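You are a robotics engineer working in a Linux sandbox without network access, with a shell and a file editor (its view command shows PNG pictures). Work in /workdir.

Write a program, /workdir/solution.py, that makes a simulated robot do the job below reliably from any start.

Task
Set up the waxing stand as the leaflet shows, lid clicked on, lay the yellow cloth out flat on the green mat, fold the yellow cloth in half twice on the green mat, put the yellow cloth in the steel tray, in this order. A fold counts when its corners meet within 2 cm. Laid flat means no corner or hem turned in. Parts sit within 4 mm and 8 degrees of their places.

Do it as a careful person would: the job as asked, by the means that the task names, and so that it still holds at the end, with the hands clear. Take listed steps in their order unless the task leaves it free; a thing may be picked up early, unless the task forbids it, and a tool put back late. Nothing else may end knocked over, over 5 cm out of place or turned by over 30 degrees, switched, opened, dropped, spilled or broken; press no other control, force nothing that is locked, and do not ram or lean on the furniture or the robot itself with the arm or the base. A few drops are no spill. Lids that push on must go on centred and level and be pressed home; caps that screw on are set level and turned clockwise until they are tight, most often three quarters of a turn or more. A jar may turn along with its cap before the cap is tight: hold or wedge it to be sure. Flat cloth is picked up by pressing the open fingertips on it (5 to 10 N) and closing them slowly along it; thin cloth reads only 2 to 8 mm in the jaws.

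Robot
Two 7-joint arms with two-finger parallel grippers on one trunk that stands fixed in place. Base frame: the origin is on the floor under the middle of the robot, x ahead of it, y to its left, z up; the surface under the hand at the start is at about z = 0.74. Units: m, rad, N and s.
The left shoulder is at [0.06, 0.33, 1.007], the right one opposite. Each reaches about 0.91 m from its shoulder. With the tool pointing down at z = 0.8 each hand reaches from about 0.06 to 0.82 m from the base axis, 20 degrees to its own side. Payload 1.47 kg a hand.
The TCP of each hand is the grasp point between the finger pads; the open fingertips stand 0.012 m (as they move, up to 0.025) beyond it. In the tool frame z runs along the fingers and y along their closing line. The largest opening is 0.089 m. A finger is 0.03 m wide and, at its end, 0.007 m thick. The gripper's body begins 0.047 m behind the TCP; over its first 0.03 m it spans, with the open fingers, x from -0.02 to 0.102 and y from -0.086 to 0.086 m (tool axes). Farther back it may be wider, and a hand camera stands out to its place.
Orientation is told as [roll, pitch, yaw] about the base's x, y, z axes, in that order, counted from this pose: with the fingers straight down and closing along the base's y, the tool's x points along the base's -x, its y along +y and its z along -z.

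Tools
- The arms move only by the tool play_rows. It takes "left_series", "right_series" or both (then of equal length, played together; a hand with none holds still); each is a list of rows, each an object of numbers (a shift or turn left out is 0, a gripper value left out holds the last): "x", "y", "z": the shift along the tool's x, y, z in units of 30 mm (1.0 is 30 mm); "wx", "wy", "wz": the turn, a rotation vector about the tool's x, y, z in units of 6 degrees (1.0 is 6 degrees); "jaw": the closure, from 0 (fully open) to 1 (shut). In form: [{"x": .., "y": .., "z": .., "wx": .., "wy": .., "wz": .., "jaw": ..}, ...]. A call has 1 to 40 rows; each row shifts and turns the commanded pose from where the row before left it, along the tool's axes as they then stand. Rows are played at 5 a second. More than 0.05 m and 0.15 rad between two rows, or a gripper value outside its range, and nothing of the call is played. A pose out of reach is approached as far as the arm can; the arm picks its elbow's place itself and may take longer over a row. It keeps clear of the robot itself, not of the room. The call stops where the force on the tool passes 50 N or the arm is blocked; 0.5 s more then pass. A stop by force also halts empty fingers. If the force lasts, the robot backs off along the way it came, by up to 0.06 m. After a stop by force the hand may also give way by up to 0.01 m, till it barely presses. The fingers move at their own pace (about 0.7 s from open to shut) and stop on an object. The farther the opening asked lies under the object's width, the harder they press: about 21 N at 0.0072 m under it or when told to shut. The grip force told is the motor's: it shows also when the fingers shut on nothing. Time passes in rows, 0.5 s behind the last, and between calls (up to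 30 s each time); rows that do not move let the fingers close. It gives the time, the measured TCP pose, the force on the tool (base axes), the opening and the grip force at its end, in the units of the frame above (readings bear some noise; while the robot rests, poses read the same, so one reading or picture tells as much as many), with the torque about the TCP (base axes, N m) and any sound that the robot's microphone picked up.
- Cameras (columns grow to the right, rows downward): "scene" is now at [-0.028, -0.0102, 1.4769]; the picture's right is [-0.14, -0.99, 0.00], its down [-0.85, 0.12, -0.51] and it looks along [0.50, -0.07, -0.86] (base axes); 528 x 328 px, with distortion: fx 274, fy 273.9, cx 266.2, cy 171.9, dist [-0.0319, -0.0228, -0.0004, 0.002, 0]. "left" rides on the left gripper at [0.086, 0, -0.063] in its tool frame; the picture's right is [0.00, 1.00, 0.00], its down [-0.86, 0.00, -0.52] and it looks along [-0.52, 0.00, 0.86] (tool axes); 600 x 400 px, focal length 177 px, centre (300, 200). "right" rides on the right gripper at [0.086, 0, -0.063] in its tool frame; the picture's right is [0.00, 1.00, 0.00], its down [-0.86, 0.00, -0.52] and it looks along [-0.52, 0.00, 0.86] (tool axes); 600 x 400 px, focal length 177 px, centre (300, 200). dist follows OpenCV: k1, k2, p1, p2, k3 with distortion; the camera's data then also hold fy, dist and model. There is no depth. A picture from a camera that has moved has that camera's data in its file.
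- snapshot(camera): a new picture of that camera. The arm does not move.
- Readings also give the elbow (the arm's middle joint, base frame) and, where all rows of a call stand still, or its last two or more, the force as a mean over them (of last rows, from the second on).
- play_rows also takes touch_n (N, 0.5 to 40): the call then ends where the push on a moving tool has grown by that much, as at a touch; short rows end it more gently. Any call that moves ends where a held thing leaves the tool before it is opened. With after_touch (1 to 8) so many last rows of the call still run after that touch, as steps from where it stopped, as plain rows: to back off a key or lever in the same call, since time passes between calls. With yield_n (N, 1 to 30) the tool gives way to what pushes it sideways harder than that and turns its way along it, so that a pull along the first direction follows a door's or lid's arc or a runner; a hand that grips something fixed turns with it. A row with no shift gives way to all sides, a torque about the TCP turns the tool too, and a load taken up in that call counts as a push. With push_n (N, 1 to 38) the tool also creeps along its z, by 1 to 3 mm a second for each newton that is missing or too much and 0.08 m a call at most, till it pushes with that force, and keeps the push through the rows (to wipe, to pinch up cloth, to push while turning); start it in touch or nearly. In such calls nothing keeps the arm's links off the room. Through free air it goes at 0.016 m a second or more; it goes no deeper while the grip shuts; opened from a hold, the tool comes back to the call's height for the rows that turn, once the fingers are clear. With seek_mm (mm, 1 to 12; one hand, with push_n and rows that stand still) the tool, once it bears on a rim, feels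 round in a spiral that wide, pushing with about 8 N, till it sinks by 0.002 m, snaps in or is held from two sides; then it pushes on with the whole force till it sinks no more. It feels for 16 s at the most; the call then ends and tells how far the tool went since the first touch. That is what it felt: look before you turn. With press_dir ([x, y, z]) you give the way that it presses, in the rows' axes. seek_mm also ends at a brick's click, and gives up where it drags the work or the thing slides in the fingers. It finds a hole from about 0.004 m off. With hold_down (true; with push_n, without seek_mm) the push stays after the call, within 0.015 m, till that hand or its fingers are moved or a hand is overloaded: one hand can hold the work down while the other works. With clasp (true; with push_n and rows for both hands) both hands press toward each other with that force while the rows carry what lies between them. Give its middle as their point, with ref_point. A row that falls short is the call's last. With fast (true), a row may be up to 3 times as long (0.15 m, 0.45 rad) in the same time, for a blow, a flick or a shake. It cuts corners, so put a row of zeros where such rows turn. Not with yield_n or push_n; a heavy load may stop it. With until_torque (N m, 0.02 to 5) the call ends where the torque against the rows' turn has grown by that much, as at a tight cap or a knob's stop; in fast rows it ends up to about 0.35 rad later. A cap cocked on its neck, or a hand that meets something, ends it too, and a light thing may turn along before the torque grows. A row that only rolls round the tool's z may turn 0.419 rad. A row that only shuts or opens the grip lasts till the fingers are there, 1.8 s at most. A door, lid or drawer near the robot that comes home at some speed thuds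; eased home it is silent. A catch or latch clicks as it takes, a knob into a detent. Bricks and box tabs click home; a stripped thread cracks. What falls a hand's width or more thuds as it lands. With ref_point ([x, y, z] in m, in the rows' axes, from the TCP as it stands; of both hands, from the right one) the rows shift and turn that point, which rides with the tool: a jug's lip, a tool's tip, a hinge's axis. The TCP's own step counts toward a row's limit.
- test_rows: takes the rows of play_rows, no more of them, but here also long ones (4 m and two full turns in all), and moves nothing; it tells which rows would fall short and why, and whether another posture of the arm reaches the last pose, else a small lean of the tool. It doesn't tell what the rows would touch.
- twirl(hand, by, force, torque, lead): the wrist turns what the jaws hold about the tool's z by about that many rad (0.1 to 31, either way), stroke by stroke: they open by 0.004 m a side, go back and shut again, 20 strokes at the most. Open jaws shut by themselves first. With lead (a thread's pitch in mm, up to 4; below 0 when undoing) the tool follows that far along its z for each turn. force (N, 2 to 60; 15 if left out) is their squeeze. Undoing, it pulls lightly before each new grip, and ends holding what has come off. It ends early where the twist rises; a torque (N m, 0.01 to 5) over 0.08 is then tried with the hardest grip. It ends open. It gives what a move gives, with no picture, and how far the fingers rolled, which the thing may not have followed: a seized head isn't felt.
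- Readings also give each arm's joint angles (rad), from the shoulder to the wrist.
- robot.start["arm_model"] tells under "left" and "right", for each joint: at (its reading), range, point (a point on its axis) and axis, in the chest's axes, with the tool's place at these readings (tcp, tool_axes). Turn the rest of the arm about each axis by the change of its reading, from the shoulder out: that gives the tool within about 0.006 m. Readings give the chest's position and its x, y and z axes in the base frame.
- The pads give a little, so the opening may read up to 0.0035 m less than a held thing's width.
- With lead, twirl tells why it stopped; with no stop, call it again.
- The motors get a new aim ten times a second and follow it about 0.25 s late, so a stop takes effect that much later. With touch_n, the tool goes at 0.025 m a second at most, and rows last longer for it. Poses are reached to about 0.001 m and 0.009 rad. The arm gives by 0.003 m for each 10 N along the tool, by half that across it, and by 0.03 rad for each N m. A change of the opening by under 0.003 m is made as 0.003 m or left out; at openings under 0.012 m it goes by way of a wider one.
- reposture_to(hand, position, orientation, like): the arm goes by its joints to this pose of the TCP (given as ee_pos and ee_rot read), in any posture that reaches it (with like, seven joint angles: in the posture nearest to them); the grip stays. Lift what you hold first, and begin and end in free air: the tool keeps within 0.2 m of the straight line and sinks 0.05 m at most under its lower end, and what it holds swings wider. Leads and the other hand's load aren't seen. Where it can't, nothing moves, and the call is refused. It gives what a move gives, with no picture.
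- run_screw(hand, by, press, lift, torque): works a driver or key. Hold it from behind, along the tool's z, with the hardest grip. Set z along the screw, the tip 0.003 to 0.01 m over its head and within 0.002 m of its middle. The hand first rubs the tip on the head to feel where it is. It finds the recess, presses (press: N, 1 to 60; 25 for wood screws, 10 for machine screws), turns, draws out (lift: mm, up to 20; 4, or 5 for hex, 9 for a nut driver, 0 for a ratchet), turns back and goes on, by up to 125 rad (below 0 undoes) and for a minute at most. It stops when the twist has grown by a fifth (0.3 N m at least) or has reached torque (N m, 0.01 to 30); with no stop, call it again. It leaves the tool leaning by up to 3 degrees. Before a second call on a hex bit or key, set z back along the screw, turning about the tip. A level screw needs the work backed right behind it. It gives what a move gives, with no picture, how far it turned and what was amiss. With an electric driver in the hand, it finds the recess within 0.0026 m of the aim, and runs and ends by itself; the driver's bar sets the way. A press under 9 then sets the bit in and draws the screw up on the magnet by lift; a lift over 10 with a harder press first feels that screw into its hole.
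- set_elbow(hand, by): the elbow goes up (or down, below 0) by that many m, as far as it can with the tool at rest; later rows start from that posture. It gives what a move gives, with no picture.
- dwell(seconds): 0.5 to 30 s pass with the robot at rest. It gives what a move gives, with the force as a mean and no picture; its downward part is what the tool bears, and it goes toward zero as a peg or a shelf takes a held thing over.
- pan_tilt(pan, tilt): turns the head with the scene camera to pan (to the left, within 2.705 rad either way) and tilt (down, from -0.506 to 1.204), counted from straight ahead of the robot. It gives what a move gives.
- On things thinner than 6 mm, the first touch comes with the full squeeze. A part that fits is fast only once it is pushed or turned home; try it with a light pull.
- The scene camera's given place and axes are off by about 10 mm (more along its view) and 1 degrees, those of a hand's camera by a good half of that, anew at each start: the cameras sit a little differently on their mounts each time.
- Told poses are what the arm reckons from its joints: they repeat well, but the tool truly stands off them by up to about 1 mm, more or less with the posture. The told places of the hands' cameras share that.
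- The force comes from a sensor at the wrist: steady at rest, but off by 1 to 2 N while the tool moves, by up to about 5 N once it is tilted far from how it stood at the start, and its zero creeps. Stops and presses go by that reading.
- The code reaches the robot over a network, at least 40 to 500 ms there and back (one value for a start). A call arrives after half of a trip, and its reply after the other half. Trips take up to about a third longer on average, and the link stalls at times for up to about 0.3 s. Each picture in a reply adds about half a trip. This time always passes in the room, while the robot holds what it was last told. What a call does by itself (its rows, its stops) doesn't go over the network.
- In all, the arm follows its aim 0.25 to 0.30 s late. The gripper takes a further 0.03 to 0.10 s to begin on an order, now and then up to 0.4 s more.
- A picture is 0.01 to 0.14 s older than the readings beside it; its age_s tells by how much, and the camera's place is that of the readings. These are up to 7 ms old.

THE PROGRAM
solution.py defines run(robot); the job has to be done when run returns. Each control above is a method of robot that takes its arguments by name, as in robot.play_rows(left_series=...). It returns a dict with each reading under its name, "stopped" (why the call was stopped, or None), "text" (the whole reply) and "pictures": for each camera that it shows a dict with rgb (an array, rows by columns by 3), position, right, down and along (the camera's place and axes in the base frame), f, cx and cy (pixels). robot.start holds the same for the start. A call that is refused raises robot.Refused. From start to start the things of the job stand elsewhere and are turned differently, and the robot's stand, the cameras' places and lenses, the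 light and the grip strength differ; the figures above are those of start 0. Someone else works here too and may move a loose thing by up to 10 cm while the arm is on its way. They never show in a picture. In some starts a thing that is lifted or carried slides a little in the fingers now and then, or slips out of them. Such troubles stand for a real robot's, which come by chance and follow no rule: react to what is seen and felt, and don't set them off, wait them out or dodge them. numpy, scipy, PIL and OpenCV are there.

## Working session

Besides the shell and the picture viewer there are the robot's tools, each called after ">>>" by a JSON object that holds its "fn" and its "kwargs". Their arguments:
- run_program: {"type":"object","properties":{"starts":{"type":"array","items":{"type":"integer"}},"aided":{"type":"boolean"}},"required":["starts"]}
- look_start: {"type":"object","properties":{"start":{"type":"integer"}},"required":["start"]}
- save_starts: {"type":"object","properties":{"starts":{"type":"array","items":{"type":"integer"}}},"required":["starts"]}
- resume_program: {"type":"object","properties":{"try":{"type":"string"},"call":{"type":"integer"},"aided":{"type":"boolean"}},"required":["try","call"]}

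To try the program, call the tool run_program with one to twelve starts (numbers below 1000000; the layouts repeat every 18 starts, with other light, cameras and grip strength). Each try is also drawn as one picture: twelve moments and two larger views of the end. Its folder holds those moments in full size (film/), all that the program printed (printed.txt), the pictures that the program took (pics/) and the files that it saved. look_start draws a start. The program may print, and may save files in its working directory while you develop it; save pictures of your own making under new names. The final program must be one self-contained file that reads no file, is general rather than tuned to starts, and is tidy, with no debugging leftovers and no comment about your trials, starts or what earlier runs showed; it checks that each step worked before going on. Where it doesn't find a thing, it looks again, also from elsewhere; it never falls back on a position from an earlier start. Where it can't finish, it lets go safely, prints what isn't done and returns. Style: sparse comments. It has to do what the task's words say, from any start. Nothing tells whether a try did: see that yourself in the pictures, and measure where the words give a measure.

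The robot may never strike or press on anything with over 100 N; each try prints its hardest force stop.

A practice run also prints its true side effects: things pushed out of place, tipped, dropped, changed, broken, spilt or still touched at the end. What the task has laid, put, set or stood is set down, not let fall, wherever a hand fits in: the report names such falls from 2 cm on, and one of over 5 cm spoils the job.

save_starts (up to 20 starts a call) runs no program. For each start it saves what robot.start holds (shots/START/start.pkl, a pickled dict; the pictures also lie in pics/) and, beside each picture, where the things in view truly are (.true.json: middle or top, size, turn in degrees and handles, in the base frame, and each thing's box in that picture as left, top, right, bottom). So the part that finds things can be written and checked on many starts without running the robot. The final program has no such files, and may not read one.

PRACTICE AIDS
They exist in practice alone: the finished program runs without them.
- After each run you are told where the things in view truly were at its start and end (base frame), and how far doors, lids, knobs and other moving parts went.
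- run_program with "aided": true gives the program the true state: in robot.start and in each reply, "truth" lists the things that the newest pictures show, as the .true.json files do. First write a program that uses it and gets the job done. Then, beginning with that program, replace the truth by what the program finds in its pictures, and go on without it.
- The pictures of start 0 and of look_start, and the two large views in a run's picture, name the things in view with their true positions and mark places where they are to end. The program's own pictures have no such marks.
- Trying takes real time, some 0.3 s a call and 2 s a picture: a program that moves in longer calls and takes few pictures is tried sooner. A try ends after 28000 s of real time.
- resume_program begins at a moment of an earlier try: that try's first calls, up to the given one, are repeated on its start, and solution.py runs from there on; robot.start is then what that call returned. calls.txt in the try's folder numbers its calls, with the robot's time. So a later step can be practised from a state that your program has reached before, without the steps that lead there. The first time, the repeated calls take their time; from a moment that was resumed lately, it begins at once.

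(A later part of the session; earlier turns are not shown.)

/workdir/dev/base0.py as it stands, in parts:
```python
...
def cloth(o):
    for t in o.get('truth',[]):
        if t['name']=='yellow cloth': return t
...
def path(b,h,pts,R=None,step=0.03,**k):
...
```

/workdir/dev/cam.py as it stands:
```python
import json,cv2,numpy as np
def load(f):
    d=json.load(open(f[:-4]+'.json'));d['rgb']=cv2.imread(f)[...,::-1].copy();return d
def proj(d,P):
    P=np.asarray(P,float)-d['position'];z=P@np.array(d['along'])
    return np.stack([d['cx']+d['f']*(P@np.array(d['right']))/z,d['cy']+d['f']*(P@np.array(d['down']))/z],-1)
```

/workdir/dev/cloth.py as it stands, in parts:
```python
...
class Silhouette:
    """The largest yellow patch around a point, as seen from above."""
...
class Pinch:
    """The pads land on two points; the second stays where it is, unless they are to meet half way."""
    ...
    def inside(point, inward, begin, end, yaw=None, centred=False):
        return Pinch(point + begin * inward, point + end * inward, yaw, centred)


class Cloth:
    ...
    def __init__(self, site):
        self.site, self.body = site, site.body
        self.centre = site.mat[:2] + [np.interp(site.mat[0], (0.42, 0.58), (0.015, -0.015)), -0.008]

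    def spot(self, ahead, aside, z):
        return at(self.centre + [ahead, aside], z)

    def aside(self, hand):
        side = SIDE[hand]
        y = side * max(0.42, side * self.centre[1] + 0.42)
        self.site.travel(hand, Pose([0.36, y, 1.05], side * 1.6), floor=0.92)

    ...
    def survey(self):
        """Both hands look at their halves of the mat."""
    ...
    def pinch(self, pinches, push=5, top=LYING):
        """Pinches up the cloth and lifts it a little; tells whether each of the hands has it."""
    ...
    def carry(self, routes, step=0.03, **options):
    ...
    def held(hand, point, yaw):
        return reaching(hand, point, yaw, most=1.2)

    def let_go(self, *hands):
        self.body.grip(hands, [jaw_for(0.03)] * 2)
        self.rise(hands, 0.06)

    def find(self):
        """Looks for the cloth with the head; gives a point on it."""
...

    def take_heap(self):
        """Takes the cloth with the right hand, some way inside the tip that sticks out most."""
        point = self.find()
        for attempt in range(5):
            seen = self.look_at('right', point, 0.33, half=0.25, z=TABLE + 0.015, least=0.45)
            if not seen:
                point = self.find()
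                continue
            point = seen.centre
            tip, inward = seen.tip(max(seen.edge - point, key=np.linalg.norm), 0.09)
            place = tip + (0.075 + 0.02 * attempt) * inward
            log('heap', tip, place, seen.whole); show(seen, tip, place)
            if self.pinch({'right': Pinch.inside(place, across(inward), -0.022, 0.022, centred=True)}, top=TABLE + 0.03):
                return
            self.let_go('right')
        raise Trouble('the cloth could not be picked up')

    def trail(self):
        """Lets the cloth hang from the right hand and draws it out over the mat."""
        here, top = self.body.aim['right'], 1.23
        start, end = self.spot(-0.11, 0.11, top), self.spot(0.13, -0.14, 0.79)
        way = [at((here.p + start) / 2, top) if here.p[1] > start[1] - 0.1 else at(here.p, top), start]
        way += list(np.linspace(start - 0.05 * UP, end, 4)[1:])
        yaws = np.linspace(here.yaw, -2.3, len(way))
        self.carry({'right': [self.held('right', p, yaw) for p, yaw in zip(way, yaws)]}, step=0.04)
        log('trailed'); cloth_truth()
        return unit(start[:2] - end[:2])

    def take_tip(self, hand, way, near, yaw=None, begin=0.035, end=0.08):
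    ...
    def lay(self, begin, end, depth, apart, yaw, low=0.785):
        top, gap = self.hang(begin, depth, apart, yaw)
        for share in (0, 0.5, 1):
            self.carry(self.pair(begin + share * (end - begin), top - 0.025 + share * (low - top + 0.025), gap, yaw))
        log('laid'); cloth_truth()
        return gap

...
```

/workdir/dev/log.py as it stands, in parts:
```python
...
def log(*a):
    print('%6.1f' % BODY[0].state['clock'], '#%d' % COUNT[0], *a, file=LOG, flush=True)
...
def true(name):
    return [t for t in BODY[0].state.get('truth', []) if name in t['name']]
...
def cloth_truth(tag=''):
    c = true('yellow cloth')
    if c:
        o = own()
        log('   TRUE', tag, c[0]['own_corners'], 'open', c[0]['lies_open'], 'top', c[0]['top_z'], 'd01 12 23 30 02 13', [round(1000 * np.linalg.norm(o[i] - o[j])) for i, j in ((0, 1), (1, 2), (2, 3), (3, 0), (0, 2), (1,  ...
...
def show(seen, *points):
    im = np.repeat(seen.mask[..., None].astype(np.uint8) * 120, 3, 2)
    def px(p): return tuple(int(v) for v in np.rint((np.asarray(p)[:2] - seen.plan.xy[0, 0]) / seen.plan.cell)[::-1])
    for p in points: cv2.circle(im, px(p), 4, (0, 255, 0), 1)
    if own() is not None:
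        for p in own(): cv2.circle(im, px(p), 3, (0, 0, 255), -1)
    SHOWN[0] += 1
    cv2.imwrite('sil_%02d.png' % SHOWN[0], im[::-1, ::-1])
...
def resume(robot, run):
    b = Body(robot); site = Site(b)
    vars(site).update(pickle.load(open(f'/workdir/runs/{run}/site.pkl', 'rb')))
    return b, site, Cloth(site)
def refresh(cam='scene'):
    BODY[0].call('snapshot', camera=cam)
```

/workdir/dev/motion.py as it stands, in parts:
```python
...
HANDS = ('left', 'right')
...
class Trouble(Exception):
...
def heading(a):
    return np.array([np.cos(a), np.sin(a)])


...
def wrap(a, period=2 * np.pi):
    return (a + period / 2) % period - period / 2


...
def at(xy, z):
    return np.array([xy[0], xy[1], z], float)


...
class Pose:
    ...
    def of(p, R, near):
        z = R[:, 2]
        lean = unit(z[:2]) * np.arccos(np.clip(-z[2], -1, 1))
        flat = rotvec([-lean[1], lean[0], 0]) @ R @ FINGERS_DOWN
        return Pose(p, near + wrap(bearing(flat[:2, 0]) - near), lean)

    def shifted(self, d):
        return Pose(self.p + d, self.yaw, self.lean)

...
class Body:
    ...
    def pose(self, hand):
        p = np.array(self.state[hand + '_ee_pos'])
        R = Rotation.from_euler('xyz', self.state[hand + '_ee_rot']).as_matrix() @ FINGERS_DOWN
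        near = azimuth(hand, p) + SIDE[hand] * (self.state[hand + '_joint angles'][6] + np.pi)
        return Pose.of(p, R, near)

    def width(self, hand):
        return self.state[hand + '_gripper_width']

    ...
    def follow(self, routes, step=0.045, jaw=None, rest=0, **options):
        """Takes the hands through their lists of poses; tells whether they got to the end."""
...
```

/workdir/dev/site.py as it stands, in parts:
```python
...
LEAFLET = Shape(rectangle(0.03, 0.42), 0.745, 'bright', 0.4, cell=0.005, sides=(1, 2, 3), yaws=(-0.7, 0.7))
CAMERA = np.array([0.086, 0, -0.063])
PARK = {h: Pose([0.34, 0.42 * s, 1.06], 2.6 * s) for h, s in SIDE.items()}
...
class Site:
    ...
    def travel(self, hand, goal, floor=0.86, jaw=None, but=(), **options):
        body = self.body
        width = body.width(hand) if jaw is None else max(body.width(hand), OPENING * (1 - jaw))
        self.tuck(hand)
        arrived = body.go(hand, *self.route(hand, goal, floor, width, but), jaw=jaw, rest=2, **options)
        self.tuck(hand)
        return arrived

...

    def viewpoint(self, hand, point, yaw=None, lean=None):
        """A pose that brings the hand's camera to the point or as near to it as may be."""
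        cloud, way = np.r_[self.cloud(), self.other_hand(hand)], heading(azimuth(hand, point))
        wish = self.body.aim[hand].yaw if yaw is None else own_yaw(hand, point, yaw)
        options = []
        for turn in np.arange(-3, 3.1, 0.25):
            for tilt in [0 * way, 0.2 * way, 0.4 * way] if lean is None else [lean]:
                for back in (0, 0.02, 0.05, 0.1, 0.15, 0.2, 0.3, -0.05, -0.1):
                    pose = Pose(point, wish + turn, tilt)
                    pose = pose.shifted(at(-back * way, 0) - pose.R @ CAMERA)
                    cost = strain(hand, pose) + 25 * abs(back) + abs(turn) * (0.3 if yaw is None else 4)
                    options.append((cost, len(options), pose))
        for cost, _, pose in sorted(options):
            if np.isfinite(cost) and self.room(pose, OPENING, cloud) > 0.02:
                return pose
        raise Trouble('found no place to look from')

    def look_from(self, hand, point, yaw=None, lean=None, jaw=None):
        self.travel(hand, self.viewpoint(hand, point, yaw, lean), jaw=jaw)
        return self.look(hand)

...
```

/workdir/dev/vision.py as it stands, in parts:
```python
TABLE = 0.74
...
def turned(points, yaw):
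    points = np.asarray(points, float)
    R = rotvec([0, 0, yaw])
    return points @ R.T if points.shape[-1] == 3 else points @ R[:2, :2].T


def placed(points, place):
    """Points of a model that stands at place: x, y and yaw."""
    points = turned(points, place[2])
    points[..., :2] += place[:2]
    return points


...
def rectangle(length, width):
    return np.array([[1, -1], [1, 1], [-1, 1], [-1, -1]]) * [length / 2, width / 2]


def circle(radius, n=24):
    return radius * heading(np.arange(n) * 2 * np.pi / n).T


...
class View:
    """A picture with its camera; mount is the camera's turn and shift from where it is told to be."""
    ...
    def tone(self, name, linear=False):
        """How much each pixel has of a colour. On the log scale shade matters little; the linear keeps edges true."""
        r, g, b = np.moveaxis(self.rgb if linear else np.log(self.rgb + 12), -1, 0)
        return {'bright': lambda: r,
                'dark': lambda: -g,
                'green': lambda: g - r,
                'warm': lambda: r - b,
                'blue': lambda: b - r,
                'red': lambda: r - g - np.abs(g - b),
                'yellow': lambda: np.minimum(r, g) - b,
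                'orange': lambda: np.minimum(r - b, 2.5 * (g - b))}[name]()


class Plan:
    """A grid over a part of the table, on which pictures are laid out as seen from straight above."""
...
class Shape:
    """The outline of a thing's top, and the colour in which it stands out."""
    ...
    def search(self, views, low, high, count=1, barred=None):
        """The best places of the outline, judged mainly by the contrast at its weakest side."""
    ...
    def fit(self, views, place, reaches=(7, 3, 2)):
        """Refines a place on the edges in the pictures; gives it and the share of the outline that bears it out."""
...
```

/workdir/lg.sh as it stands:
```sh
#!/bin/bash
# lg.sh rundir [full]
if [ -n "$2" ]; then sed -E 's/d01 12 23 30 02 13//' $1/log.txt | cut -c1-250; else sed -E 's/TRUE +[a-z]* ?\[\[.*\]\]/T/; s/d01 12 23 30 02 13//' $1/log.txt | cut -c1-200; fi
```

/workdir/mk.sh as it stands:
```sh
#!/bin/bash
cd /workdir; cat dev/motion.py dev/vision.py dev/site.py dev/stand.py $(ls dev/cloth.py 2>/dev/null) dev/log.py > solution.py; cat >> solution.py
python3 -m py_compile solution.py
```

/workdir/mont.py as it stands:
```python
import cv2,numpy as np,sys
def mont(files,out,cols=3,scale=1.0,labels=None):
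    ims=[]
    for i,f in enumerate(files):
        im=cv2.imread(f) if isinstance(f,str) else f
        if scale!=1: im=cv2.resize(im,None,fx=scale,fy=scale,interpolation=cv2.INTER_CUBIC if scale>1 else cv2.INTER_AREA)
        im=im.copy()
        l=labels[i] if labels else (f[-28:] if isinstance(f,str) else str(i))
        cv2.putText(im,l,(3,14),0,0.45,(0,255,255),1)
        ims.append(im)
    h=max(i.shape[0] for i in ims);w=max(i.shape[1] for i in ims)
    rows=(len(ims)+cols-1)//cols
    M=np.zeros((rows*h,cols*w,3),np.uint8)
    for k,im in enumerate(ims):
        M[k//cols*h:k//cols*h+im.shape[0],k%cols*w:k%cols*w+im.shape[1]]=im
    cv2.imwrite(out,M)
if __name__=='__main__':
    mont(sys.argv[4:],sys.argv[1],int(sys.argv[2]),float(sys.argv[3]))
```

```bash
cd /workdir; ./lg.sh runs/037_start13 1 | cut -c1-215 | tail -30; cat runs/037_start13/printed.txt | tail; tail -5 runs/037_start13/calls.txt; for r in 004 006 010 011 014; do echo == $r; cut -c1-230 runs/${r}_start0/printed.txt | head -30; done
```

```text
 306.7 #4 share 0.8765527343750001 True
 306.7 #4    TRUE  [[0.271, -0.03, 0.744], [0.568, -0.085, 0.759], [0.557, -0.327, 0.75], [0.264, -0.338, 0.748]] open 0.89 top 0.771  [302, 242, 293, 308, 412, 396]
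 306.7 #4 [ 0.575  -0.0784] [-0.7071 -0.7071]
 317.3 #8 dragged [ 0.5479 -0.0743  0.769 ] [ 0.  -3.1  4. ]
 318.6 #10    TRUE  [[0.271, -0.03, 0.744], [0.568, -0.049, 0.759], [0.561, -0.329, 0.743], [0.264, -0.338, 0.748]] open 0.96 top 0.759  [298, 281, 297, 308, 417, 420]
 318.6 #10 [ 0.5626 -0.3372] [-0.7071  0.7071]
 327.5 #14 dragged [ 0.5366 -0.3154  0.7686] [-1.6  2.2  5.5]
 328.8 #16    TRUE  [[0.271, -0.032, 0.744], [0.569, -0.055, 0.759], [0.561, -0.329, 0.744], [0.265, -0.339, 0.748]] open 0.96 top 0.759  [299, 275, 296, 307, 415, 416]
 337.6 #21 share 0.9468554687500002 True
 337.6 #21    TRUE  [[0.271, -0.032, 0.744], [0.569, -0.055, 0.759], [0.561, -0.329, 0.744], [0.265, -0.339, 0.748]] open 0.96 top 0.759  [299, 275, 296, 307, 415, 416]
 337.6 #21 [ 0.5761 -0.05  ] [-0.7071 -0.7071]
 347.5 #25 ironed [ 0.5621 -0.0655  0.7565] [0.  0.  3.5] 0.0893
 348.8 #27    TRUE  [[0.271, -0.032, 0.744], [0.578, -0.046, 0.759], [0.561, -0.329, 0.744], [0.265, -0.339, 0.748]] open 0.97 top 0.759  [308, 284, 296, 307, 415, 429]
 348.8 #27 [ 0.5719 -0.3374] [-0.7071  0.7071]
 358.3 #31 ironed [ 0.5565 -0.3245  0.7565] [-0.1 -0.3  1.8] 0.0889
 359.8 #33    TRUE  [[0.285, -0.048, 0.744], [0.586, -0.061, 0.759], [0.58, -0.348, 0.744], [0.284, -0.349, 0.748]] open 0.94 top 0.759  [302, 287, 296, 301, 421, 417]
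 368.5 #39 share 0.9382128906250001 True
 368.5 #39    TRUE  [[0.285, -0.048, 0.744], [0.586, -0.061, 0.759], [0.58, -0.348, 0.744], [0.284, -0.349, 0.748]] open 0.94 top 0.759  [302, 287, 296, 301, 421, 417]
198 363.9 s set_elbow
199 366.6 s play_rows
200 368.5 s play_rows
201 368.6 s snapshot
202 368.8 s snapshot
== 004
STOP stopped in row 4 (right hand): the force on the tool changed by as much as was asked; the commanded pose now lies on the row's line, as far along as the tool got
7.2 right [0.548, -0.4186, 0.7883] [-0.002, 0.0, -0.304] F [0.1, -0.3, 1.3] w 0.0441 0.1 stopped in row 4 (right hand): the force on the tool changed by as much as was asked; the commanded pose now lies on the row's line, as far a
11.5 right [0.5498, -0.4166, 0.7895] [0.008, -0.009, -0.302] F [2.1, 0.5, 6.5] w 0.0017 20.6 None ([[0.419, -0.407, 0.745], [0.332, -0.499, 0.774], [0.415, -0.47, 0.773], [0.555, -0.394, 0.741]], 0.29, 0.799) []
clock: 11.5
left_ee_pos: [0.3994, 0.35, 0.9997]
left_ee_rot: [0.0, 0.002, 0.3]
left_force: [0.2, -0.1, -0.1]
left_mean force: [0.2, -0.05, -0.17]
left_torque: [0.01, 0.03, 0.01]
left_gripper_width: 0.0888
left_finger_force: 0.1
left_joint angles: [0.45, -0.515, -0.428, 2.382, -0.216, 1.243, -2.698]
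left_elbow: [-0.0228, 0.394, 1.2861]
right_ee_pos: [0.5498, -0.4166, 0.7895]
right_ee_rot: [0.008, -0.009, -0.302]
right_force: [2.1, 0.5, 6.5]
right_mean force: [0.99, 1.47, 6.46]
right_torque: [0.06, 0.06, -0.03]
right_gripper_width: 0.0017
right_finger_force: 20.6
right_joint angles: [1.834, -0.927, -1.871, 2.058, -1.066, 1.047, -2.325]
right_elbow: [0.1719, -0.5521, 1.171]
right joints allow a turn about the tool's z of: [5.934, -0.698]
chest position: [-0.0001, 0.0001, 1.007]
chest axes: [[1.0, 0.0, 0.0001], [0.0, 1.0, -0.0001], [-0.0001, 0.0001, 1.0]]
head pan, tilt: [-0.136, 1.042]
28.19644808769226
13.2 right [0.5466, -0.4191, 0.8455] [-0.004, 0.004, -0.304] F [0.2, 0.1, -0.1] w 0.0017 21.1 None ([[0.418, -0.407, 0.745], [0.332, -0.499, 0.775], [0.426, -0.462, 0.771], [0.542, -0.391, 0.8]], 0.29, 0.828) []
16.8 right [0.4603, -0.4196, 1.22] [0.0, 0.002, -0.3] F [0.4, 0.3, -0.4] w 0.0017 20.9 None ([[0.447, -0.386, 0.952], [0.435, -0.396, 0.827], [0.465, -0.466, 0.946], [0.461, -0.392, 1.176]], 0.11, 1.202) []
65.50795245170593
== 006
29.6 right [0.2298, -0.1022, 0.7901] [-0.004, 0.002, -0.298] F [0.5, 0.3, -0.1] w 0.0021 20.6 None ([[0.436, -0.05, 0.744], [0.553, -0.017, 0.744], [0.458, -0.142, 0.754], [0.241, -0.083, 0.768]], 0.37, 0.779) []
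   >> snapshot ['taken']
   >> snapshot ['taken']
41.916831493377686
== 010
pinched w0=0.055 push=5 n=6 t=44.6 l [0.5127, -0.0349, 0.7687] F[-0.2, 1.3, 4.9] w0.0021 ([[0.436, -0.05, 0.743], [0.554, -0.024, 0.744], [0.456, -0.143, 0.755], [0.241, -0.083, 0.768]], 0.35, 0.779)
lift t=45.8 l [0.5115, -0.0346, 0.795] F[0.0, 0.0, -0.1] w0.0021 ([[0.436, -0.049, 0.744], [0.549, -0.032, 0.755], [0.455, -0.143, 0.755], [0.241, -0.083, 0.768]], 0.35, 0.787)
 t=49.5 l [0.2799, 0.0793, 1.0286] F[0.2, -0.1, -0.4] w0.0021 r [0.2791, -0.1905, 1.0303] F[0.3, 0.1, -0.3] w0.0017 ([[0.241, -0.042, 0.795], [0.272, 0.115, 0.989], [0.303, 0.019, 0.835], [0.301, -0.174, 0.99]], 0.21, 1.013)
 t=52.3 l [0.2803, 0.1296, 1.0283] F[0.0, -0.9, 0.0] w0.0021 r [0.2782, -0.2403, 1.0297] F[0.4, 0.9, -0.4] w0.0017 ([[0.199, -0.044, 0.872], [0.261, 0.16, 0.992], [0.277, -0.027, 0.814], [0.298, -0.224, 0.985]], 0.18, 1.017)
 t=56.1 l [0.5593, 0.1248, 0.7723] F[-1.7, 0.2, 3.1] w0.0021 r [0.5595, -0.2346, 0.7763] F[-0.5, 0.0, 2.4] w0.0017 ([[0.482, 0.026, 0.747], [0.537, 0.153, 0.744], [0.353, -0.021, 0.744], [0.53, -0.214, 0.743]], 0.44, 0.774)
 t=60.8 l [0.4198, 0.0495, 0.9571] F[0.4, 0.4, -0.5] w0.0399 r [0.5594, -0.2354, 0.7765] F[-0.2, 0.0, 1.9] w0.0017 ([[0.477, 0.016, 0.747], [0.511, 0.138, 0.767], [0.354, -0.022, 0.744], [0.531, -0.214, 0.744]], 0.44, 0.774)
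71.40261054039001
== 011
pinched w0=0.055 push=5 n=6 t=73.4 l [0.3853, -0.0297, 0.7688] F[0.1, 0.1, 4.8] w0.0023 ([[0.476, 0.009, 0.76], [0.491, 0.13, 0.764], [0.358, -0.027, 0.761], [0.531, -0.214, 0.743]], 0.4, 0.774)
lift t=74.4 l [0.3849, -0.0289, 0.7953] F[1.2, -1.3, -0.6] w0.0023 ([[0.478, 0.007, 0.763], [0.49, 0.129, 0.764], [0.358, -0.027, 0.787], [0.531, -0.213, 0.744]], 0.4, 0.787)
 t=77.9 l [0.2697, 0.0422, 1.0558] F[0.1, 0.0, -0.1] w0.0023 r [0.2702, -0.1486, 1.0587] F[0.2, -0.3, -0.5] w0.0017 ([[0.238, -0.123, 0.788], [0.246, 0.082, 0.771], [0.249, 0.024, 1.048], [0.252, -0.124, 1.009]], 0.13, 1.048)
   >> play_rows ["stopped in row 6 (right hand): the force on the tool changed by as much as was asked; the commanded pose now lies on the row's line, as far along as the tool got"]
 t=80.0 l [0.2697, 0.0636, 1.0586] F[0.2, -0.4, -0.5] w0.0023 r [0.2706, -0.1697, 1.0587] F[0.2, 0.0, -0.2] w0.0017 ([[0.249, -0.157, 0.79], [0.283, 0.09, 0.764], [0.249, 0.045, 1.051], [0.26, -0.141, 1.008]], 0.12, 1.051)
 t=84.2 l [0.5611, 0.0606, 0.7765] F[-0.1, -0.5, -0.3] w0.0023 r [0.5598, -0.1691, 0.7766] F[-0.5, 0.1, 1.1] w0.0017 ([[0.31, -0.181, 0.747], [0.316, 0.105, 0.744], [0.541, 0.042, 0.769], [0.529, -0.15, 0.747]], 0.7, 0.769)
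 t=88.1 l [0.5611, 0.0609, 0.7679] F[-0.3, -0.2, 0.8] w0.0500 r [0.5597, -0.1692, 0.7655] F[-0.4, -0.2, 2.0] w0.0500 ([[0.31, -0.181, 0.747], [0.317, 0.106, 0.744], [0.516, 0.053, 0.757], [0.531, -0.146, 0.747]], 0.71, 0.769)
 t=90.4 l [0.4603, 0.1162, 0.9994] F[0.3, -0.2, -0.2] w0.0500 r [0.4598, -0.2249, 0.9995] F[0.1, 0.1, -0.1] w0.0504 ([[0.31, -0.181, 0.747], [0.317, 0.106, 0.744], [0.514, 0.056, 0.754], [0.531, -0.146, 0.747]], 0.71, 0.769)
69.32513427734375
== 014
stroked t=120.9 r [0.578, -0.1916, 0.7722] F[0.3, 0.0, -0.2] w0.0000 ([[0.271, -0.2, 0.757], [0.279, 0.087, 0.744], [0.565, 0.117, 0.747], [0.573, -0.188, 0.747]], 0.94, 0.761)
up t=122.0 r [0.5771, -0.1921, 0.8196] F[0.3, -0.3, 0.0] w0.0000 ([[0.271, -0.2, 0.757], [0.279, 0.087, 0.744], [0.565, 0.117, 0.747], [0.57, -0.185, 0.759]], 0.94, 0.761)
pressed t=125.5 r [0.553, -0.1665, 0.7684] F[-2.0, -0.8, 5.0] w0.0000 ([[0.271, -0.2, 0.757], [0.279, 0.087, 0.744], [0.565, 0.117, 0.747], [0.57, -0.186, 0.756]], 0.94, 0.761)
up t=126.7 r [0.5526, -0.1662, 0.8184] F[0.5, 0.2, 0.3] w0.0000 ([[0.271, -0.2, 0.757], [0.279, 0.087, 0.744], [0.565, 0.117, 0.747], [0.571, -0.186, 0.758]], 0.94, 0.761)
pressed t=132.4 r [0.277, -0.1939, 0.7685] F[0.2, -0.5, 2.7] w0.0000 ([[0.269, -0.204, 0.743], [0.279, 0.087, 0.744], [0.565, 0.117, 0.747], [0.571, -0.186, 0.758]], 0.94, 0.761)
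up t=133.5 r [0.2763, -0.1948, 0.8187] F[0.2, -0.3, 0.3] w0.0000 ([[0.268, -0.204, 0.748], [0.279, 0.087, 0.744], [0.565, 0.117, 0.747], [0.571, -0.186, 0.758]], 0.94, 0.761)
pressed t=140.1 l [0.2821, 0.0836, 0.7688] F[0.0, 0.1, 2.1] w0.0000 ([[0.268, -0.204, 0.748], [0.279, 0.087, 0.743], [0.565, 0.117, 0.747], [0.571, -0.186, 0.758]], 0.94, 0.761)
up t=141.1 l [0.2814, 0.084, 0.8183] F[0.2, -0.2, -0.5] w0.0000 ([[0.268, -0.204, 0.748], [0.279, 0.087, 0.744], [0.565, 0.117, 0.747], [0.571, -0.186, 0.758]], 0.94, 0.761)
stroked t=145.1 l [0.2576, 0.1084, 0.7709] F[0.3, 0.3, -0.1] w0.0000 ([[0.268, -0.204, 0.748], [0.276, 0.089, 0.744], [0.565, 0.117, 0.747], [0.571, -0.186, 0.758]], 0.94, 0.761)
up t=146.1 l [0.2572, 0.1087, 0.8183] F[-0.1, 0.1, -0.3] w0.0000 ([[0.268, -0.204, 0.748], [0.276, 0.089, 0.744], [0.565, 0.117, 0.747], [0.571, -0.186, 0.758]], 0.94, 0.761)
 t=148.4 l [0.4697, -0.0393, 0.9785] F[0.3, -0.1, -0.3] w0.0000 r [0.4496, -0.3502, 0.999] F[0.3, -0.1, 0.2] w0.0000 ([[0.268, -0.204, 0.748], [0.276, 0.089, 0.744], [0.565, 0.117, 0.747], [0.571, -0.186, 0.758]], 0.94, 0.761)
44.3508734703064
```

```bash
cd /workdir; cat dev/off.py; cat > dev/t_tray.py <<'E'
import sys,glob,json,re
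sys.path.insert(0,'/workdir/dev')
exec(open('/workdir/dev/off.py').read())
from mont import mont
E
python3 - <<'E'
import sys,glob,json,pickle
sys.path.insert(0,'/workdir')
exec(open('/workdir/dev/off.py').read())
from mont import mont
import os
def trayof(s):
    d=json.load(open(glob.glob(f'/workdir/shots/{s%18}/pics/*scene.true.json')[0]))
    L=d if isinstance(d,list) else sum([v for v in d.values() if isinstance(v,list)],[])
    t=[t for t in L if t.get('name')=='steel tray']
    return t[0] if t else None
for s in range(18):
    t=trayof(s);print(s,t and (t['centre'],t['yaw']))
E
```

```text
import sys,glob,json
sys.path.insert(0,'/workdir/dev')
from cam import load
exec(''.join(open(f'/workdir/dev/{n}.py').read() for n in ('motion','vision','site','stand')))
np.set_printoptions(precision=4,suppress=True,linewidth=200)
def pic(run,n,mount=np.zeros(6)): return View(load(glob.glob(f'/workdir/runs/{run}/pics/{n:03d}_*.png')[0]),np.array(mount))
def draw(v,shape,place,k=70,scale=4):
    c=v.project(at(place,shape.z));o=np.rint(c).astype(int)-k
    im=cv2.getRectSubPix(v.rgb,(2*k,2*k),(o[0]+k-0.5,o[1]+k-0.5));im=cv2.resize(im,None,fx=scale,fy=scale,interpolation=cv2.INTER_CUBIC).clip(0,255).astype(np.uint8)[...,::-1].copy()
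    for p in v.project(placed(shape.points,place)): cv2.circle(im,tuple(np.rint((p-o+0.5)*scale).astype(int)),2,(0,255,255),-1)
    for p in shape.sightings(v,place,3)[1]: cv2.circle(im,tuple(np.rint((p-o+0.5)*scale).astype(int)),2,(0,0,255),-1)
    return im
import re
def mount(run):
    l=[l for l in open(f'/workdir/runs/{run}/log.txt') if 'leaflet' in l][0]
    return np.array(re.search(r"array\(\[(.*?)\]",l).group(1).split(','),float)
0 ([0.403, -0.431, 0.752], -117.0)
1 ([0.551, -0.322, 0.752], -67.0)
2 ([0.56, -0.314, 0.752], -72.0)
3 ([0.454, -0.261, 0.752], -84.0)
4 ([0.377, -0.396, 0.752], -95.0)
5 ([0.581, -0.278, 0.752], -90.0)
6 ([0.471, -0.431, 0.752], -104.0)
7 ([0.565, -0.333, 0.752], -93.0)
8 ([0.535, -0.368, 0.752], -72.0)
9 ([0.418, -0.461, 0.752], -98.0)
10 ([0.466, -0.368, 0.752], -91.0)
11 ([0.612, -0.422, 0.752], -66.0)
12 ([0.592, -0.426, 0.752], -53.0)
13 ([0.385, -0.585, 0.752], -110.0)
14 ([0.563, -0.409, 0.752], -71.0)
15 None
16 ([0.55, -0.413, 0.752], -103.0)
17 None
```

```bash
cd /workdir; python3 - <<'E'
import sys,glob,json,pickle
sys.path.insert(0,'/workdir')
exec(open('/workdir/dev/off.py').read())
from mont import mont
T={0:(0.403,-0.431,-117),1:(0.551,-0.322,-67),2:(0.56,-0.314,-72),3:(0.454,-0.261,-84),4:(0.377,-0.396,-95),5:(0.581,-0.278,-90),6:(0.471,-0.431,-104),7:(0.565,-0.333,-93),8:(0.535,-0.368,-72),9:(0.418,-0.461,-98),10:(0.466,-0.368,-91),11:(0.612,-0.422,-66),12:(0.592,-0.426,-53),13:(0.385,-0.585,-110)}
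ims=[]
for s in (0,2,3,4,8,10,11,13):
    run=f'038_start{s}'
    f=sorted(glob.glob(f'runs/{run}/pics/*_right.png'))[6]
    m=pickle.load(open(f'runs/{run}/site.pkl','rb'))['mounts']['right']
    v=View(load(f),m);t=np.array(T[s],float);t[2]=np.radians(t[2])
    plan=Plan((-0.17,-0.17),(0.17,0.17),0.001);plan.xy=placed(plan.xy,t)
    im=np.nan_to_num(np.stack([plan.of(v,np.ascontiguousarray(v.rgb[...,k]),0.765) for k in (2,1,0)],-1)).astype(np.uint8)
    for c in rectangle(220,220): cv2.circle(im,tuple((c+170).astype(int)),2,(0,0,255),-1)
    ims.append(im)
mont(ims,'v/a.png',4,1.0)
E
```

```text
(no output)
```

View /workdir/v/a.png

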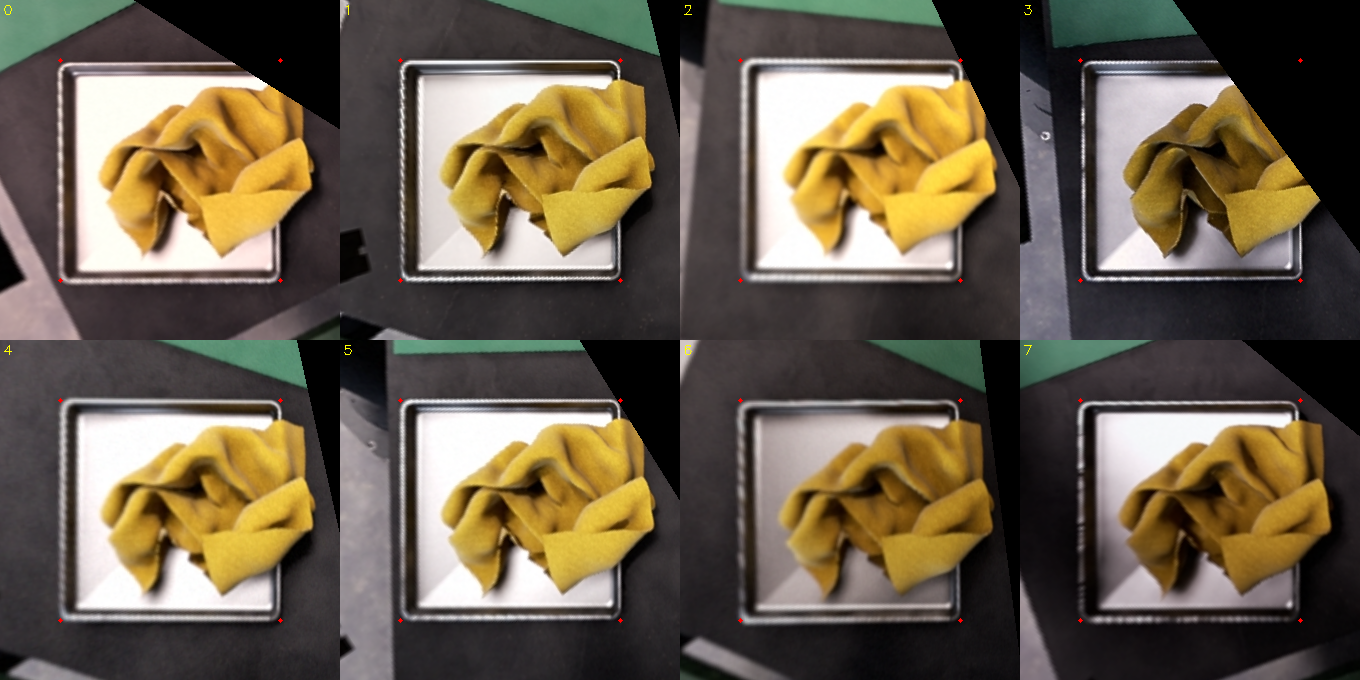

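```bash
cd /workdir; python3 - <<'E'
import re
s=open('dev/vision.py').read()
s=s.replace("""                'dark': lambda: -g,""","""                'dark': lambda: -g,
                'pale': lambda: b,""")
open('dev/vision.py','w').write(s)
E
cat > dev/t_tray.py <<'E'
import sys,glob,json,pickle,time
sys.path.insert(0,'/workdir')
exec(open('/workdir/dev/off.py').read())
from mont import mont
T={0:(0.403,-0.431,-117),1:(0.551,-0.322,-67),2:(0.56,-0.314,-72),3:(0.454,-0.261,-84),4:(0.377,-0.396,-95),5:(0.581,-0.278,-90),6:(0.471,-0.431,-104),7:(0.565,-0.333,-93),8:(0.535,-0.368,-72),9:(0.418,-0.461,-98),10:(0.466,-0.368,-91),11:(0.612,-0.422,-66),12:(0.592,-0.426,-53),13:(0.385,-0.585,-110)}
TRAY=Shape(rectangle(0.218,0.218),0.765,'pale',0.05,cell=0.003,yaws=(-np.pi/4,np.pi/4))
TRAY.cues=[('pale',(-0.5,1,-0.5))]
for s in (0,1,2,3,4,5,6,7,8,10,11,13):
    run=f'038_start{s}'
    f=sorted(glob.glob(f'runs/{run}/pics/*_right.png'))[6]
    m=pickle.load(open(f'runs/{run}/site.pkl','rb'))['mounts']['right']
    v=View(load(f),m);t=np.array(T[s],float);t[2]=np.radians(t[2])
    t0=time.time();out=[]
    for c in (1,2):
        P=TRAY.search([v],t[:2]-0.15,t[:2]+0.15,c);out.append(round(TRAY.last,2))
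    p,sh=TRAY.fit([v],P[0],(3,2))
    print(s,out,((P[0]-t)[:2]*1000).round(1),((p-t)[:2]*1000).round(1),np.degrees(wrap(p[2]-t[2],np.pi/2)).round(1),round(sh,2),round(time.time()-t0,1))
E
python3 dev/t_tray.py
```

```text
0 [np.float64(0.21), np.float64(0.08)] [-3.  0.] [-3.4  0.7] 0.2 0.63 0.9
1 [np.float64(0.16), np.float64(0.06)] [0. 0.] [-0.2 -0.6] -0.1 0.82 1.0
2 [np.float64(0.23), np.float64(0.09)] [0. 0.] [-1.4  0.7] 0.1 0.77 1.0
3 [np.float64(0.18), np.float64(0.09)] [0. 0.] [-1.  2.] -0.4 0.51 0.9
4 [np.float64(0.18), np.float64(0.1)] [0. 0.] [ 0.  -0.7] 0.2 0.79 0.9
5 [np.float64(0.23), np.float64(0.07)] [0. 0.] [-2.2  2. ] -0.6 0.54 1.0
6 [np.float64(0.19), np.float64(0.07)] [0. 0.] [-0.3  0.9] -0.4 0.61 1.0
7 [np.float64(0.23), np.float64(0.11)] [-3.  0.] [-3.6  1.7] -0.5 0.54 1.0
8 [np.float64(0.21), np.float64(0.07)] [0. 0.] [-1.5 -1.6] -0.2 0.56 1.0
10 [np.float64(0.21), np.float64(0.1)] [0. 0.] [-1.3  2.1] 0.1 0.79 0.9
11 [np.float64(0.24), np.float64(0.07)] [ 0. -3.] [-1.8 -3.9] 0.8 0.53 1.0
13 [np.float64(0.23), np.float64(0.1)] [-3.  0.] [-2.9  1.3] 0.2 0.77 1.0
```

```bash
cd /workdir; python3 - <<'E'
s=open('dev/site.py').read()
s=s.replace("""CAMERA = np""","""TRAY = Shape(rectangle(0.218, 0.218), 0.765, 'pale', 0.11, cell=0.003, yaws=(-np.pi / 4, np.pi / 4))
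TRAY.cues = [('pale', (-0.5, 1, -0.5))]
CAMERA = np""")
s=s.replace("""    def viewpoint(self, hand, point, yaw=None, lean=None):
""","""    def viewpoint(self, hand, point, yaw=None, lean=None, behind=0.0):
""").replace("""pose = pose.shifted(at(-back * way, 0) - pose.R @ CAMERA)""","""pose = pose.shifted(at(-back * way, 0) - pose.R @ (CAMERA - [behind, 0, 0]))""")
s=s.replace("""    def look_from(self, hand, point, yaw=None, lean=None, jaw=None):
        self.travel(hand, self.viewpoint(hand, point, yaw, lean), jaw=jaw)""","""    def look_from(self, hand, point, yaw=None, lean=None, jaw=None, behind=0.0):
        self.travel(hand, self.viewpoint(hand, point, yaw, lean, behind), jaw=jaw)""")
open('dev/site.py','w').write(s)
s=open('dev/cloth.py').read()
a=s.index("    def take_heap(self):");b=s.index("    def trail(self):")
s=s[:a]+'''    def view_heap(self):
        """Finds the cloth, and at first the tray that it lies in."""
        site, point = self.site, self.find()
        for attempt in range(4):
            view = site.look_from('right', at(point, 1.08 + 0.03 * attempt), jaw=1, behind=0.06)
            for place in TRAY.search([view], point - 0.12, point + 0.12) if self.tray is None else []:
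                self.tray = place
            seen = Silhouette([view], point, 0.27, TABLE + 0.015, least=0.45)
            if seen and seen.whole and self.tray is not None:
                break
            point = seen.centre if seen else self.find()
        if not seen:
            raise Trouble('the yellow cloth is not to be seen')
        return seen

    def over_rim(self, point):
        """How far the point lies outside the tray's rim, and the way along the rim there."""
        local = turned(point - self.tray[:2], -self.tray[2])
        return np.abs(local).max() - 0.109, heading(self.tray[2] + np.pi / 2 * (abs(local[0]) > abs(local[1])))

    def take_heap(self):
        """Takes the cloth with the right hand by the tip that sticks out most."""
        for attempt in range(5):
            seen = self.view_heap()
            middle = self.tray[:2] if self.over_rim(seen.centre)[0] < 0 else seen.centre
            tip, inward = seen.tip(max(seen.edge - middle, key=np.linalg.norm), 0.06)
            place = tip + (0.038 + 0.012 * attempt) * inward
            outside, along = self.over_rim(place)
            log('heap', self.tray, true('steel tray')[0]['centre'], tip, inward, place, outside, seen.whole); show(seen, tip, place)
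            if self.pinch({'right': Pinch.inside(place, along if abs(outside) < 0.04 else inward, -0.022, 0.022, centred=True)},
                          push=6, top=TABLE + 0.03):
                return
            self.let_go('right')
        raise Trouble('the cloth could not be picked up')

    def shake(self, hands, way, times=3):
        here = {h: self.body.aim[h] for h in hands}
        self.body.follow({h: [p.shifted(k * np.array(way)) for k in (1, 0) * times] for h, p in here.items()},
                         step=0.15, rest=4, fast=True)

'''+s[b:]
s=s.replace("""        self.site, self.body = site, site.body
        self.centre""","""        self.site, self.body = site, site.body
        self.tray = None
        self.centre""")
open('dev/cloth.py','w').write(s)
E
./mk.sh <<'E'
def run(robot):
    b,site,c=resume(robot,'038_start0')
    c.aside('left')
    c.take_heap()
    here=b.aim['right']
    c.carry({'right':[c.held('right',at(here.p,1.0),here.yaw),c.held('right',at(here.p+[-0.05,0,0],1.22),here.yaw)]},step=0.04,rest=3);refresh();cloth_truth('hang')
    c.carry({'right':[c.held('right',c.spot(0,0,1.22),-1.0)]},step=0.04,rest=3);refresh();cloth_truth('hang')
    for way in ([0,0,0.08],[0,0,0.14],[0,0.1,0],[-0.1,0,0]):
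        t=b.state['clock'];c.shake(['right'],way);refresh();log(way,b.state['clock']-t,b.width('right'));cloth_truth('shaken')
E
```

```text
(no output)
```

>>> {"fn": "resume_program", "kwargs": {"try": "runs/038_start0", "call": 28, "aided": true}}

```text
start 0: the program ran to its end; ended at 100 s after 23 calls; force stops 0; side effects: wax cloth is still touched; picture: runs/039_start0/film.png
truly, at the start (base frame, m): wax pot middle [0.537, 0.386, 0.769], turned -16.0 degrees; felt dauber middle [0.383, 0.382, 0.777], turned -5.0 degrees; billet rest middle [0.43, 0.245, 0.767], turned 23.0 degrees; billet rest middle [0.6, 0.287, 0.767], turned -104.0 degrees; sample billet middle [0.55, 0.465, 0.752], turned 175.0 degrees; pot lid middle [0.51, 0.237, 0.748], turned -161.0 degrees; yellow cloth middle [0.429, -0.445, 0.763], its own corners [[0.423, -0.402, 0.745], [0.339, -0.497, 0.774], [0.42, -0.467, 0.774], [0.565, -0.412, 0.741]], 28% lying open; green mat top [0.435, -0.055, 0.743], turned -90.0 degrees; wax tray top [0.403, -0.431, 0.744], turned -117.0 degrees; steel tray middle [0.403, -0.431, 0.752], turned -117.0 degrees; leaflet middle [0.789, 0.153, 0.873], turned -90.0 degrees
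truly, at the end (base frame, m): wax pot middle [0.537, 0.386, 0.769], turned -16.0 degrees; felt dauber middle [0.383, 0.382, 0.777], turned -5.0 degrees; billet rest middle [0.43, 0.245, 0.767], turned 23.0 degrees; billet rest middle [0.6, 0.287, 0.767], turned -104.0 degrees; sample billet middle [0.55, 0.465, 0.752], turned 175.0 degrees; pot lid middle [0.51, 0.237, 0.748], turned -161.0 degrees; yellow cloth middle [0.462, -0.078, 1.098], its own corners [[0.452, -0.067, 1.043], [0.523, -0.095, 0.913], [0.405, -0.06, 0.988], [0.415, -0.054, 1.218]], 15% lying open; green mat top [0.435, -0.055, 0.743], turned -90.0 degrees; wax tray top [0.403, -0.431, 0.744], turned -117.0 degrees
```

```bash
cd /workdir; ./lg.sh runs/039_start0 1; ls runs/039_start0/pics; python3 mont.py v/a.png 3 0.9 $(ls runs/039_start0/pics/*scene.png | tail -6)
```

```text
  65.7 #5 heap [ 0.4    -0.4326 -0.474 ] [0.403, -0.431, 0.752] [ 0.5597 -0.4151] [-0.9349 -0.3549] [ 0.5242 -0.4285] -0.00030589404520010854 True
  76.3 #9 pinched [(array([ 0.5259, -0.4282,  0.7905]), array([0., 0.]), 0.0021)]
  77.6 #10 lifted [0.0021]
  77.6 #10    TRUE  [[0.423, -0.402, 0.745], [0.339, -0.497, 0.775], [0.422, -0.464, 0.772], [0.561, -0.415, 0.747]] open 0.27 top 0.798  [130, 89, 149, 139, 68, 238]
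  82.5 #13    TRUE hang [[0.468, -0.428, 0.988], [0.401, -0.405, 0.856], [0.502, -0.405, 0.93], [0.511, -0.415, 1.166]] open 0.15 top 1.209  [150, 125, 236, 184, 71, 329]
  88.0 #15    TRUE hang [[0.448, -0.068, 0.988], [0.505, -0.128, 0.857], [0.406, -0.057, 0.931], [0.416, -0.059, 1.163]] open 0.14 top 1.209  [155, 143, 232, 178, 72, 326]
  89.7 #16    >> play_rows ['right hand out of reach, approached as far as the arm can: row 1 (row 1: the arm is stretched; short by 0.025 m and 0.0 rad)']
  89.7 #17 [0, 0, 0.08] 1.7000000000000028 0.0021
  89.7 #17    TRUE shaken [[0.446, -0.073, 1.044], [0.506, -0.107, 0.911], [0.405, -0.063, 0.987], [0.415, -0.059, 1.218]] open 0.14 top 1.265  [150, 134, 231, 177, 71, 324]
  91.4 #18    >> play_rows ['right hand out of reach, approached as far as the arm can: row 1 (row 1: the arm is stretched; short by 0.139 m and 0.0 rad)']
  91.4 #19 [0, 0, 0.14] 1.7000000000000028 0.0021
  91.4 #19    TRUE shaken [[0.446, -0.07, 1.044], [0.508, -0.115, 0.912], [0.405, -0.063, 0.988], [0.414, -0.059, 1.219]] open 0.14 top 1.265  [153, 138, 231, 178, 70, 326]
  93.0 #20    >> play_rows ['right hand out of reach, approached as far as the arm can: row 1 (row 1: the arm is stretched; short by 0.096 m and 0.0 rad)']
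  93.0 #21 [0, 0.1, 0] 1.5999999999999943 0.0021
  93.0 #21    TRUE shaken [[0.442, -0.069, 1.043], [0.506, -0.112, 0.911], [0.402, -0.058, 0.987], [0.413, -0.055, 1.218]] open 0.15 top 1.264  [153, 140, 231, 178, 70, 326]
  99.3 #23 [-0.1, 0, 0] 6.299999999999997 0.0021
  99.3 #23    TRUE shaken [[0.454, -0.065, 1.043], [0.528, -0.097, 0.914], [0.409, -0.055, 0.987], [0.415, -0.054, 1.218]] open 0.15 top 1.265  [152, 146, 231, 180, 73, 327]
041_scene.json
041_scene.png
043_right.json
043_right.png
054_scene.json
054_scene.png
057_scene.json
057_scene.png
059_scene.json
059_scene.png
061_scene.json
061_scene.png
063_scene.json
063_scene.png
066_scene.json
066_scene.png
```

View /workdir/v/a.png

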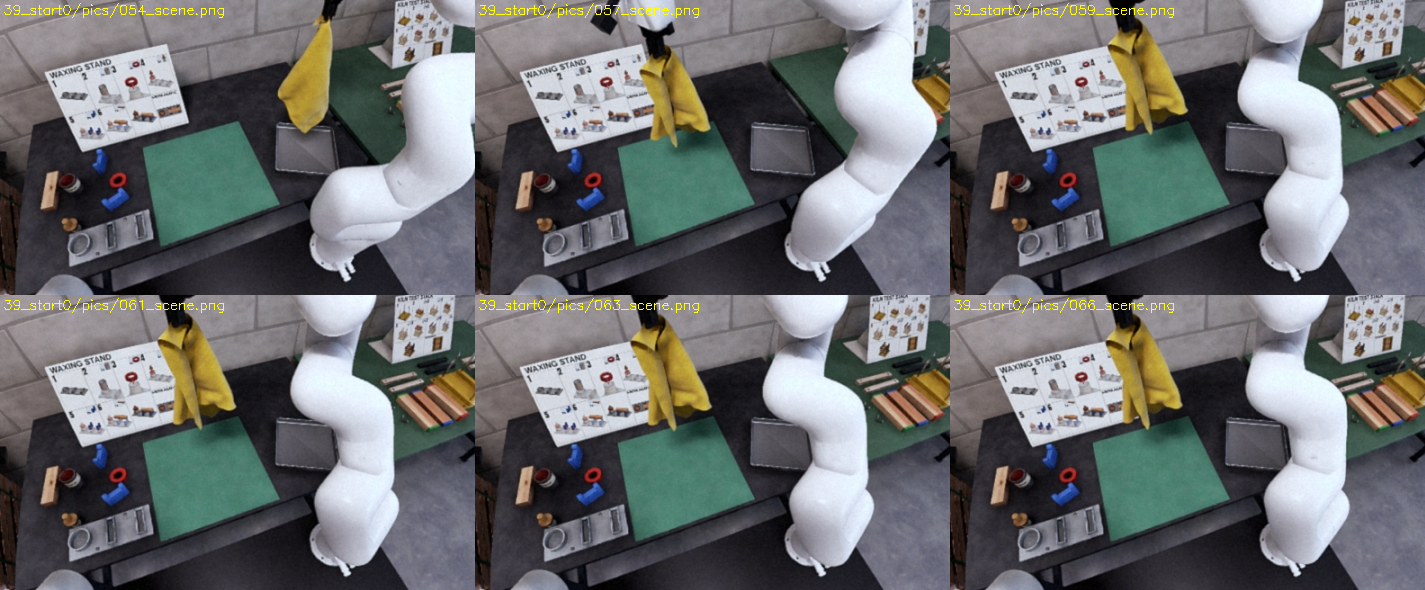

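```bash
cd /workdir; sed -n 40,46p runs/039_start0/calls.txt; python3 - <<'E'
s=open('dev/cloth.py').read()
s=s.replace("here, top = self.body.aim['right'], 1.23","here, top = self.body.aim['right'], 1.2")
open('dev/cloth.py','w').write(s)
s=open('dev/log.py').read()
s+='''def guarded(f):
    def run(robot):
        try: f(robot)
        except Exception:
            import traceback; log('CRASH', traceback.format_exc()[-700:])
    return run
'''
open('dev/log.py','w').write(s)
E
./mk.sh <<'E'
@guarded
def run(robot):
    b,site,c=resume(robot,'038_start0');refresh()
    way = c.trail()
    assert c.take_tip('left', way, c.spot(-0.08, 0.08, 0), 0.8, 0.015, 0.06)
    c.lay(-0.13, 0.1, 0.28, 0.33, 0.6)
    c.let_go('left')
    assert c.take_tip('left', np.array([-1.0, 0]), c.spot(-0.06, 0, 0), 1.57, 0.015, 0.06)
    c.lay(0.1, -0.15, 0.32, 0.25, 0.45)
    c.let_go(*HANDS)
    c.survey();refresh()
E
```

```text
40 82.5 s play_rows
41 82.6 s snapshot
42 88.0 s play_rows
43 88.1 s snapshot
44 89.7 s play_rows
45 89.8 s snapshot
46 91.4 s play_rows
```

>>> {"fn": "resume_program", "kwargs": {"try": "runs/039_start0", "call": 43, "aided": true}}

```text
start 0: the program ran to its end; ended at 112 s after 14 calls; force stops 0; side effects: wax cloth is still touched; picture: runs/040_start0/film.png
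truly, at the start (base frame, m): wax pot middle [0.537, 0.386, 0.769], turned -16.0 degrees; felt dauber middle [0.383, 0.382, 0.777], turned -5.0 degrees; billet rest middle [0.43, 0.245, 0.767], turned 23.0 degrees; billet rest middle [0.6, 0.287, 0.767], turned -104.0 degrees; sample billet middle [0.55, 0.465, 0.752], turned 175.0 degrees; pot lid middle [0.51, 0.237, 0.748], turned -161.0 degrees; yellow cloth middle [0.429, -0.445, 0.763], its own corners [[0.423, -0.402, 0.745], [0.339, -0.497, 0.774], [0.42, -0.467, 0.774], [0.565, -0.412, 0.741]], 28% lying open; green mat top [0.435, -0.055, 0.743], turned -90.0 degrees; wax tray top [0.403, -0.431, 0.744], turned -117.0 degrees; steel tray middle [0.403, -0.431, 0.752], turned -117.0 degrees; leaflet middle [0.789, 0.153, 0.873], turned -90.0 degrees
truly, at the end (base frame, m): wax pot middle [0.537, 0.386, 0.769], turned -16.0 degrees; felt dauber middle [0.383, 0.382, 0.777], turned -5.0 degrees; billet rest middle [0.43, 0.245, 0.767], turned 23.0 degrees; billet rest middle [0.6, 0.287, 0.767], turned -104.0 degrees; sample billet middle [0.55, 0.465, 0.752], turned 175.0 degrees; pot lid middle [0.51, 0.237, 0.748], turned -161.0 degrees; yellow cloth middle [0.48, -0.133, 0.753], its own corners [[0.43, -0.083, 0.765], [0.412, -0.067, 0.748], [0.448, -0.055, 0.768], [0.564, -0.161, 0.75]], 30% lying open; green mat top [0.435, -0.055, 0.743], turned -90.0 degrees; wax tray top [0.403, -0.431, 0.744], turned -117.0 degrees; steel tray middle [0.403, -0.431, 0.752], turned -117.0 degrees; leaflet middle [0.789, 0.153, 0.873], turned -90.0 degrees
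```

```bash
cd /workdir; ./lg.sh runs/040_start0 1; ls runs/040_start0/pics | tail -4; python3 mont.py v/a.png 3 0.9 $(ls runs/040_start0/pics/*left.png | tail -1) runs/040_start0/film/0[6-9]*.png runs/040_start0/film/1*.png
```

```text
  96.0 #6 trailed
  96.0 #6    TRUE  [[0.414, -0.075, 0.751], [0.384, -0.044, 0.748], [0.414, -0.025, 0.772], [0.562, -0.162, 0.757]] open 0.32 top 0.784  [43, 43, 202, 172, 54, 214]
  99.5 #8 tip [ 0.3861 -0.0448] [ 0.8289 -0.5595]
 110.3 #13 pinched [(array([ 0.4328, -0.079 ,  0.7696]), array([0., 0.]), 0.0027)]
 111.6 #14 lifted [0.0027]
 111.6 #14    TRUE  [[0.43, -0.083, 0.765], [0.412, -0.067, 0.748], [0.448, -0.055, 0.768], [0.564, -0.161, 0.75]] open 0.3 top 0.779  [29, 43, 158, 156, 33, 179]
 111.6 #14 CRASH Traceback (most recent call last):
  File "solution.py", line 1419, in run
    try: f(robot)
         ~^^^^^^^
  File "solution.py", line 1428, in run
    c.lay(-0.13, 0.1, 0.28, 0.33, 0.6)
    ~~~~~^^^^^^^^^^^^^^^^^^^^^^^^^^^^^
  File "solution.py", line 1269, in lay
    top, gap = self.hang(begin, depth, apart, yaw)
               ~~~~~~~~~^^^^^^^^^^^^^^^^^^^^^^^^^^
  File "solution.py", line 1260, in hang
    raise Slipped('the hands are in the way of each other')
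<run_path>.Slipped: the hands are in the way of each other

061_scene.json
061_scene.png
070_left.json
070_left.png
```

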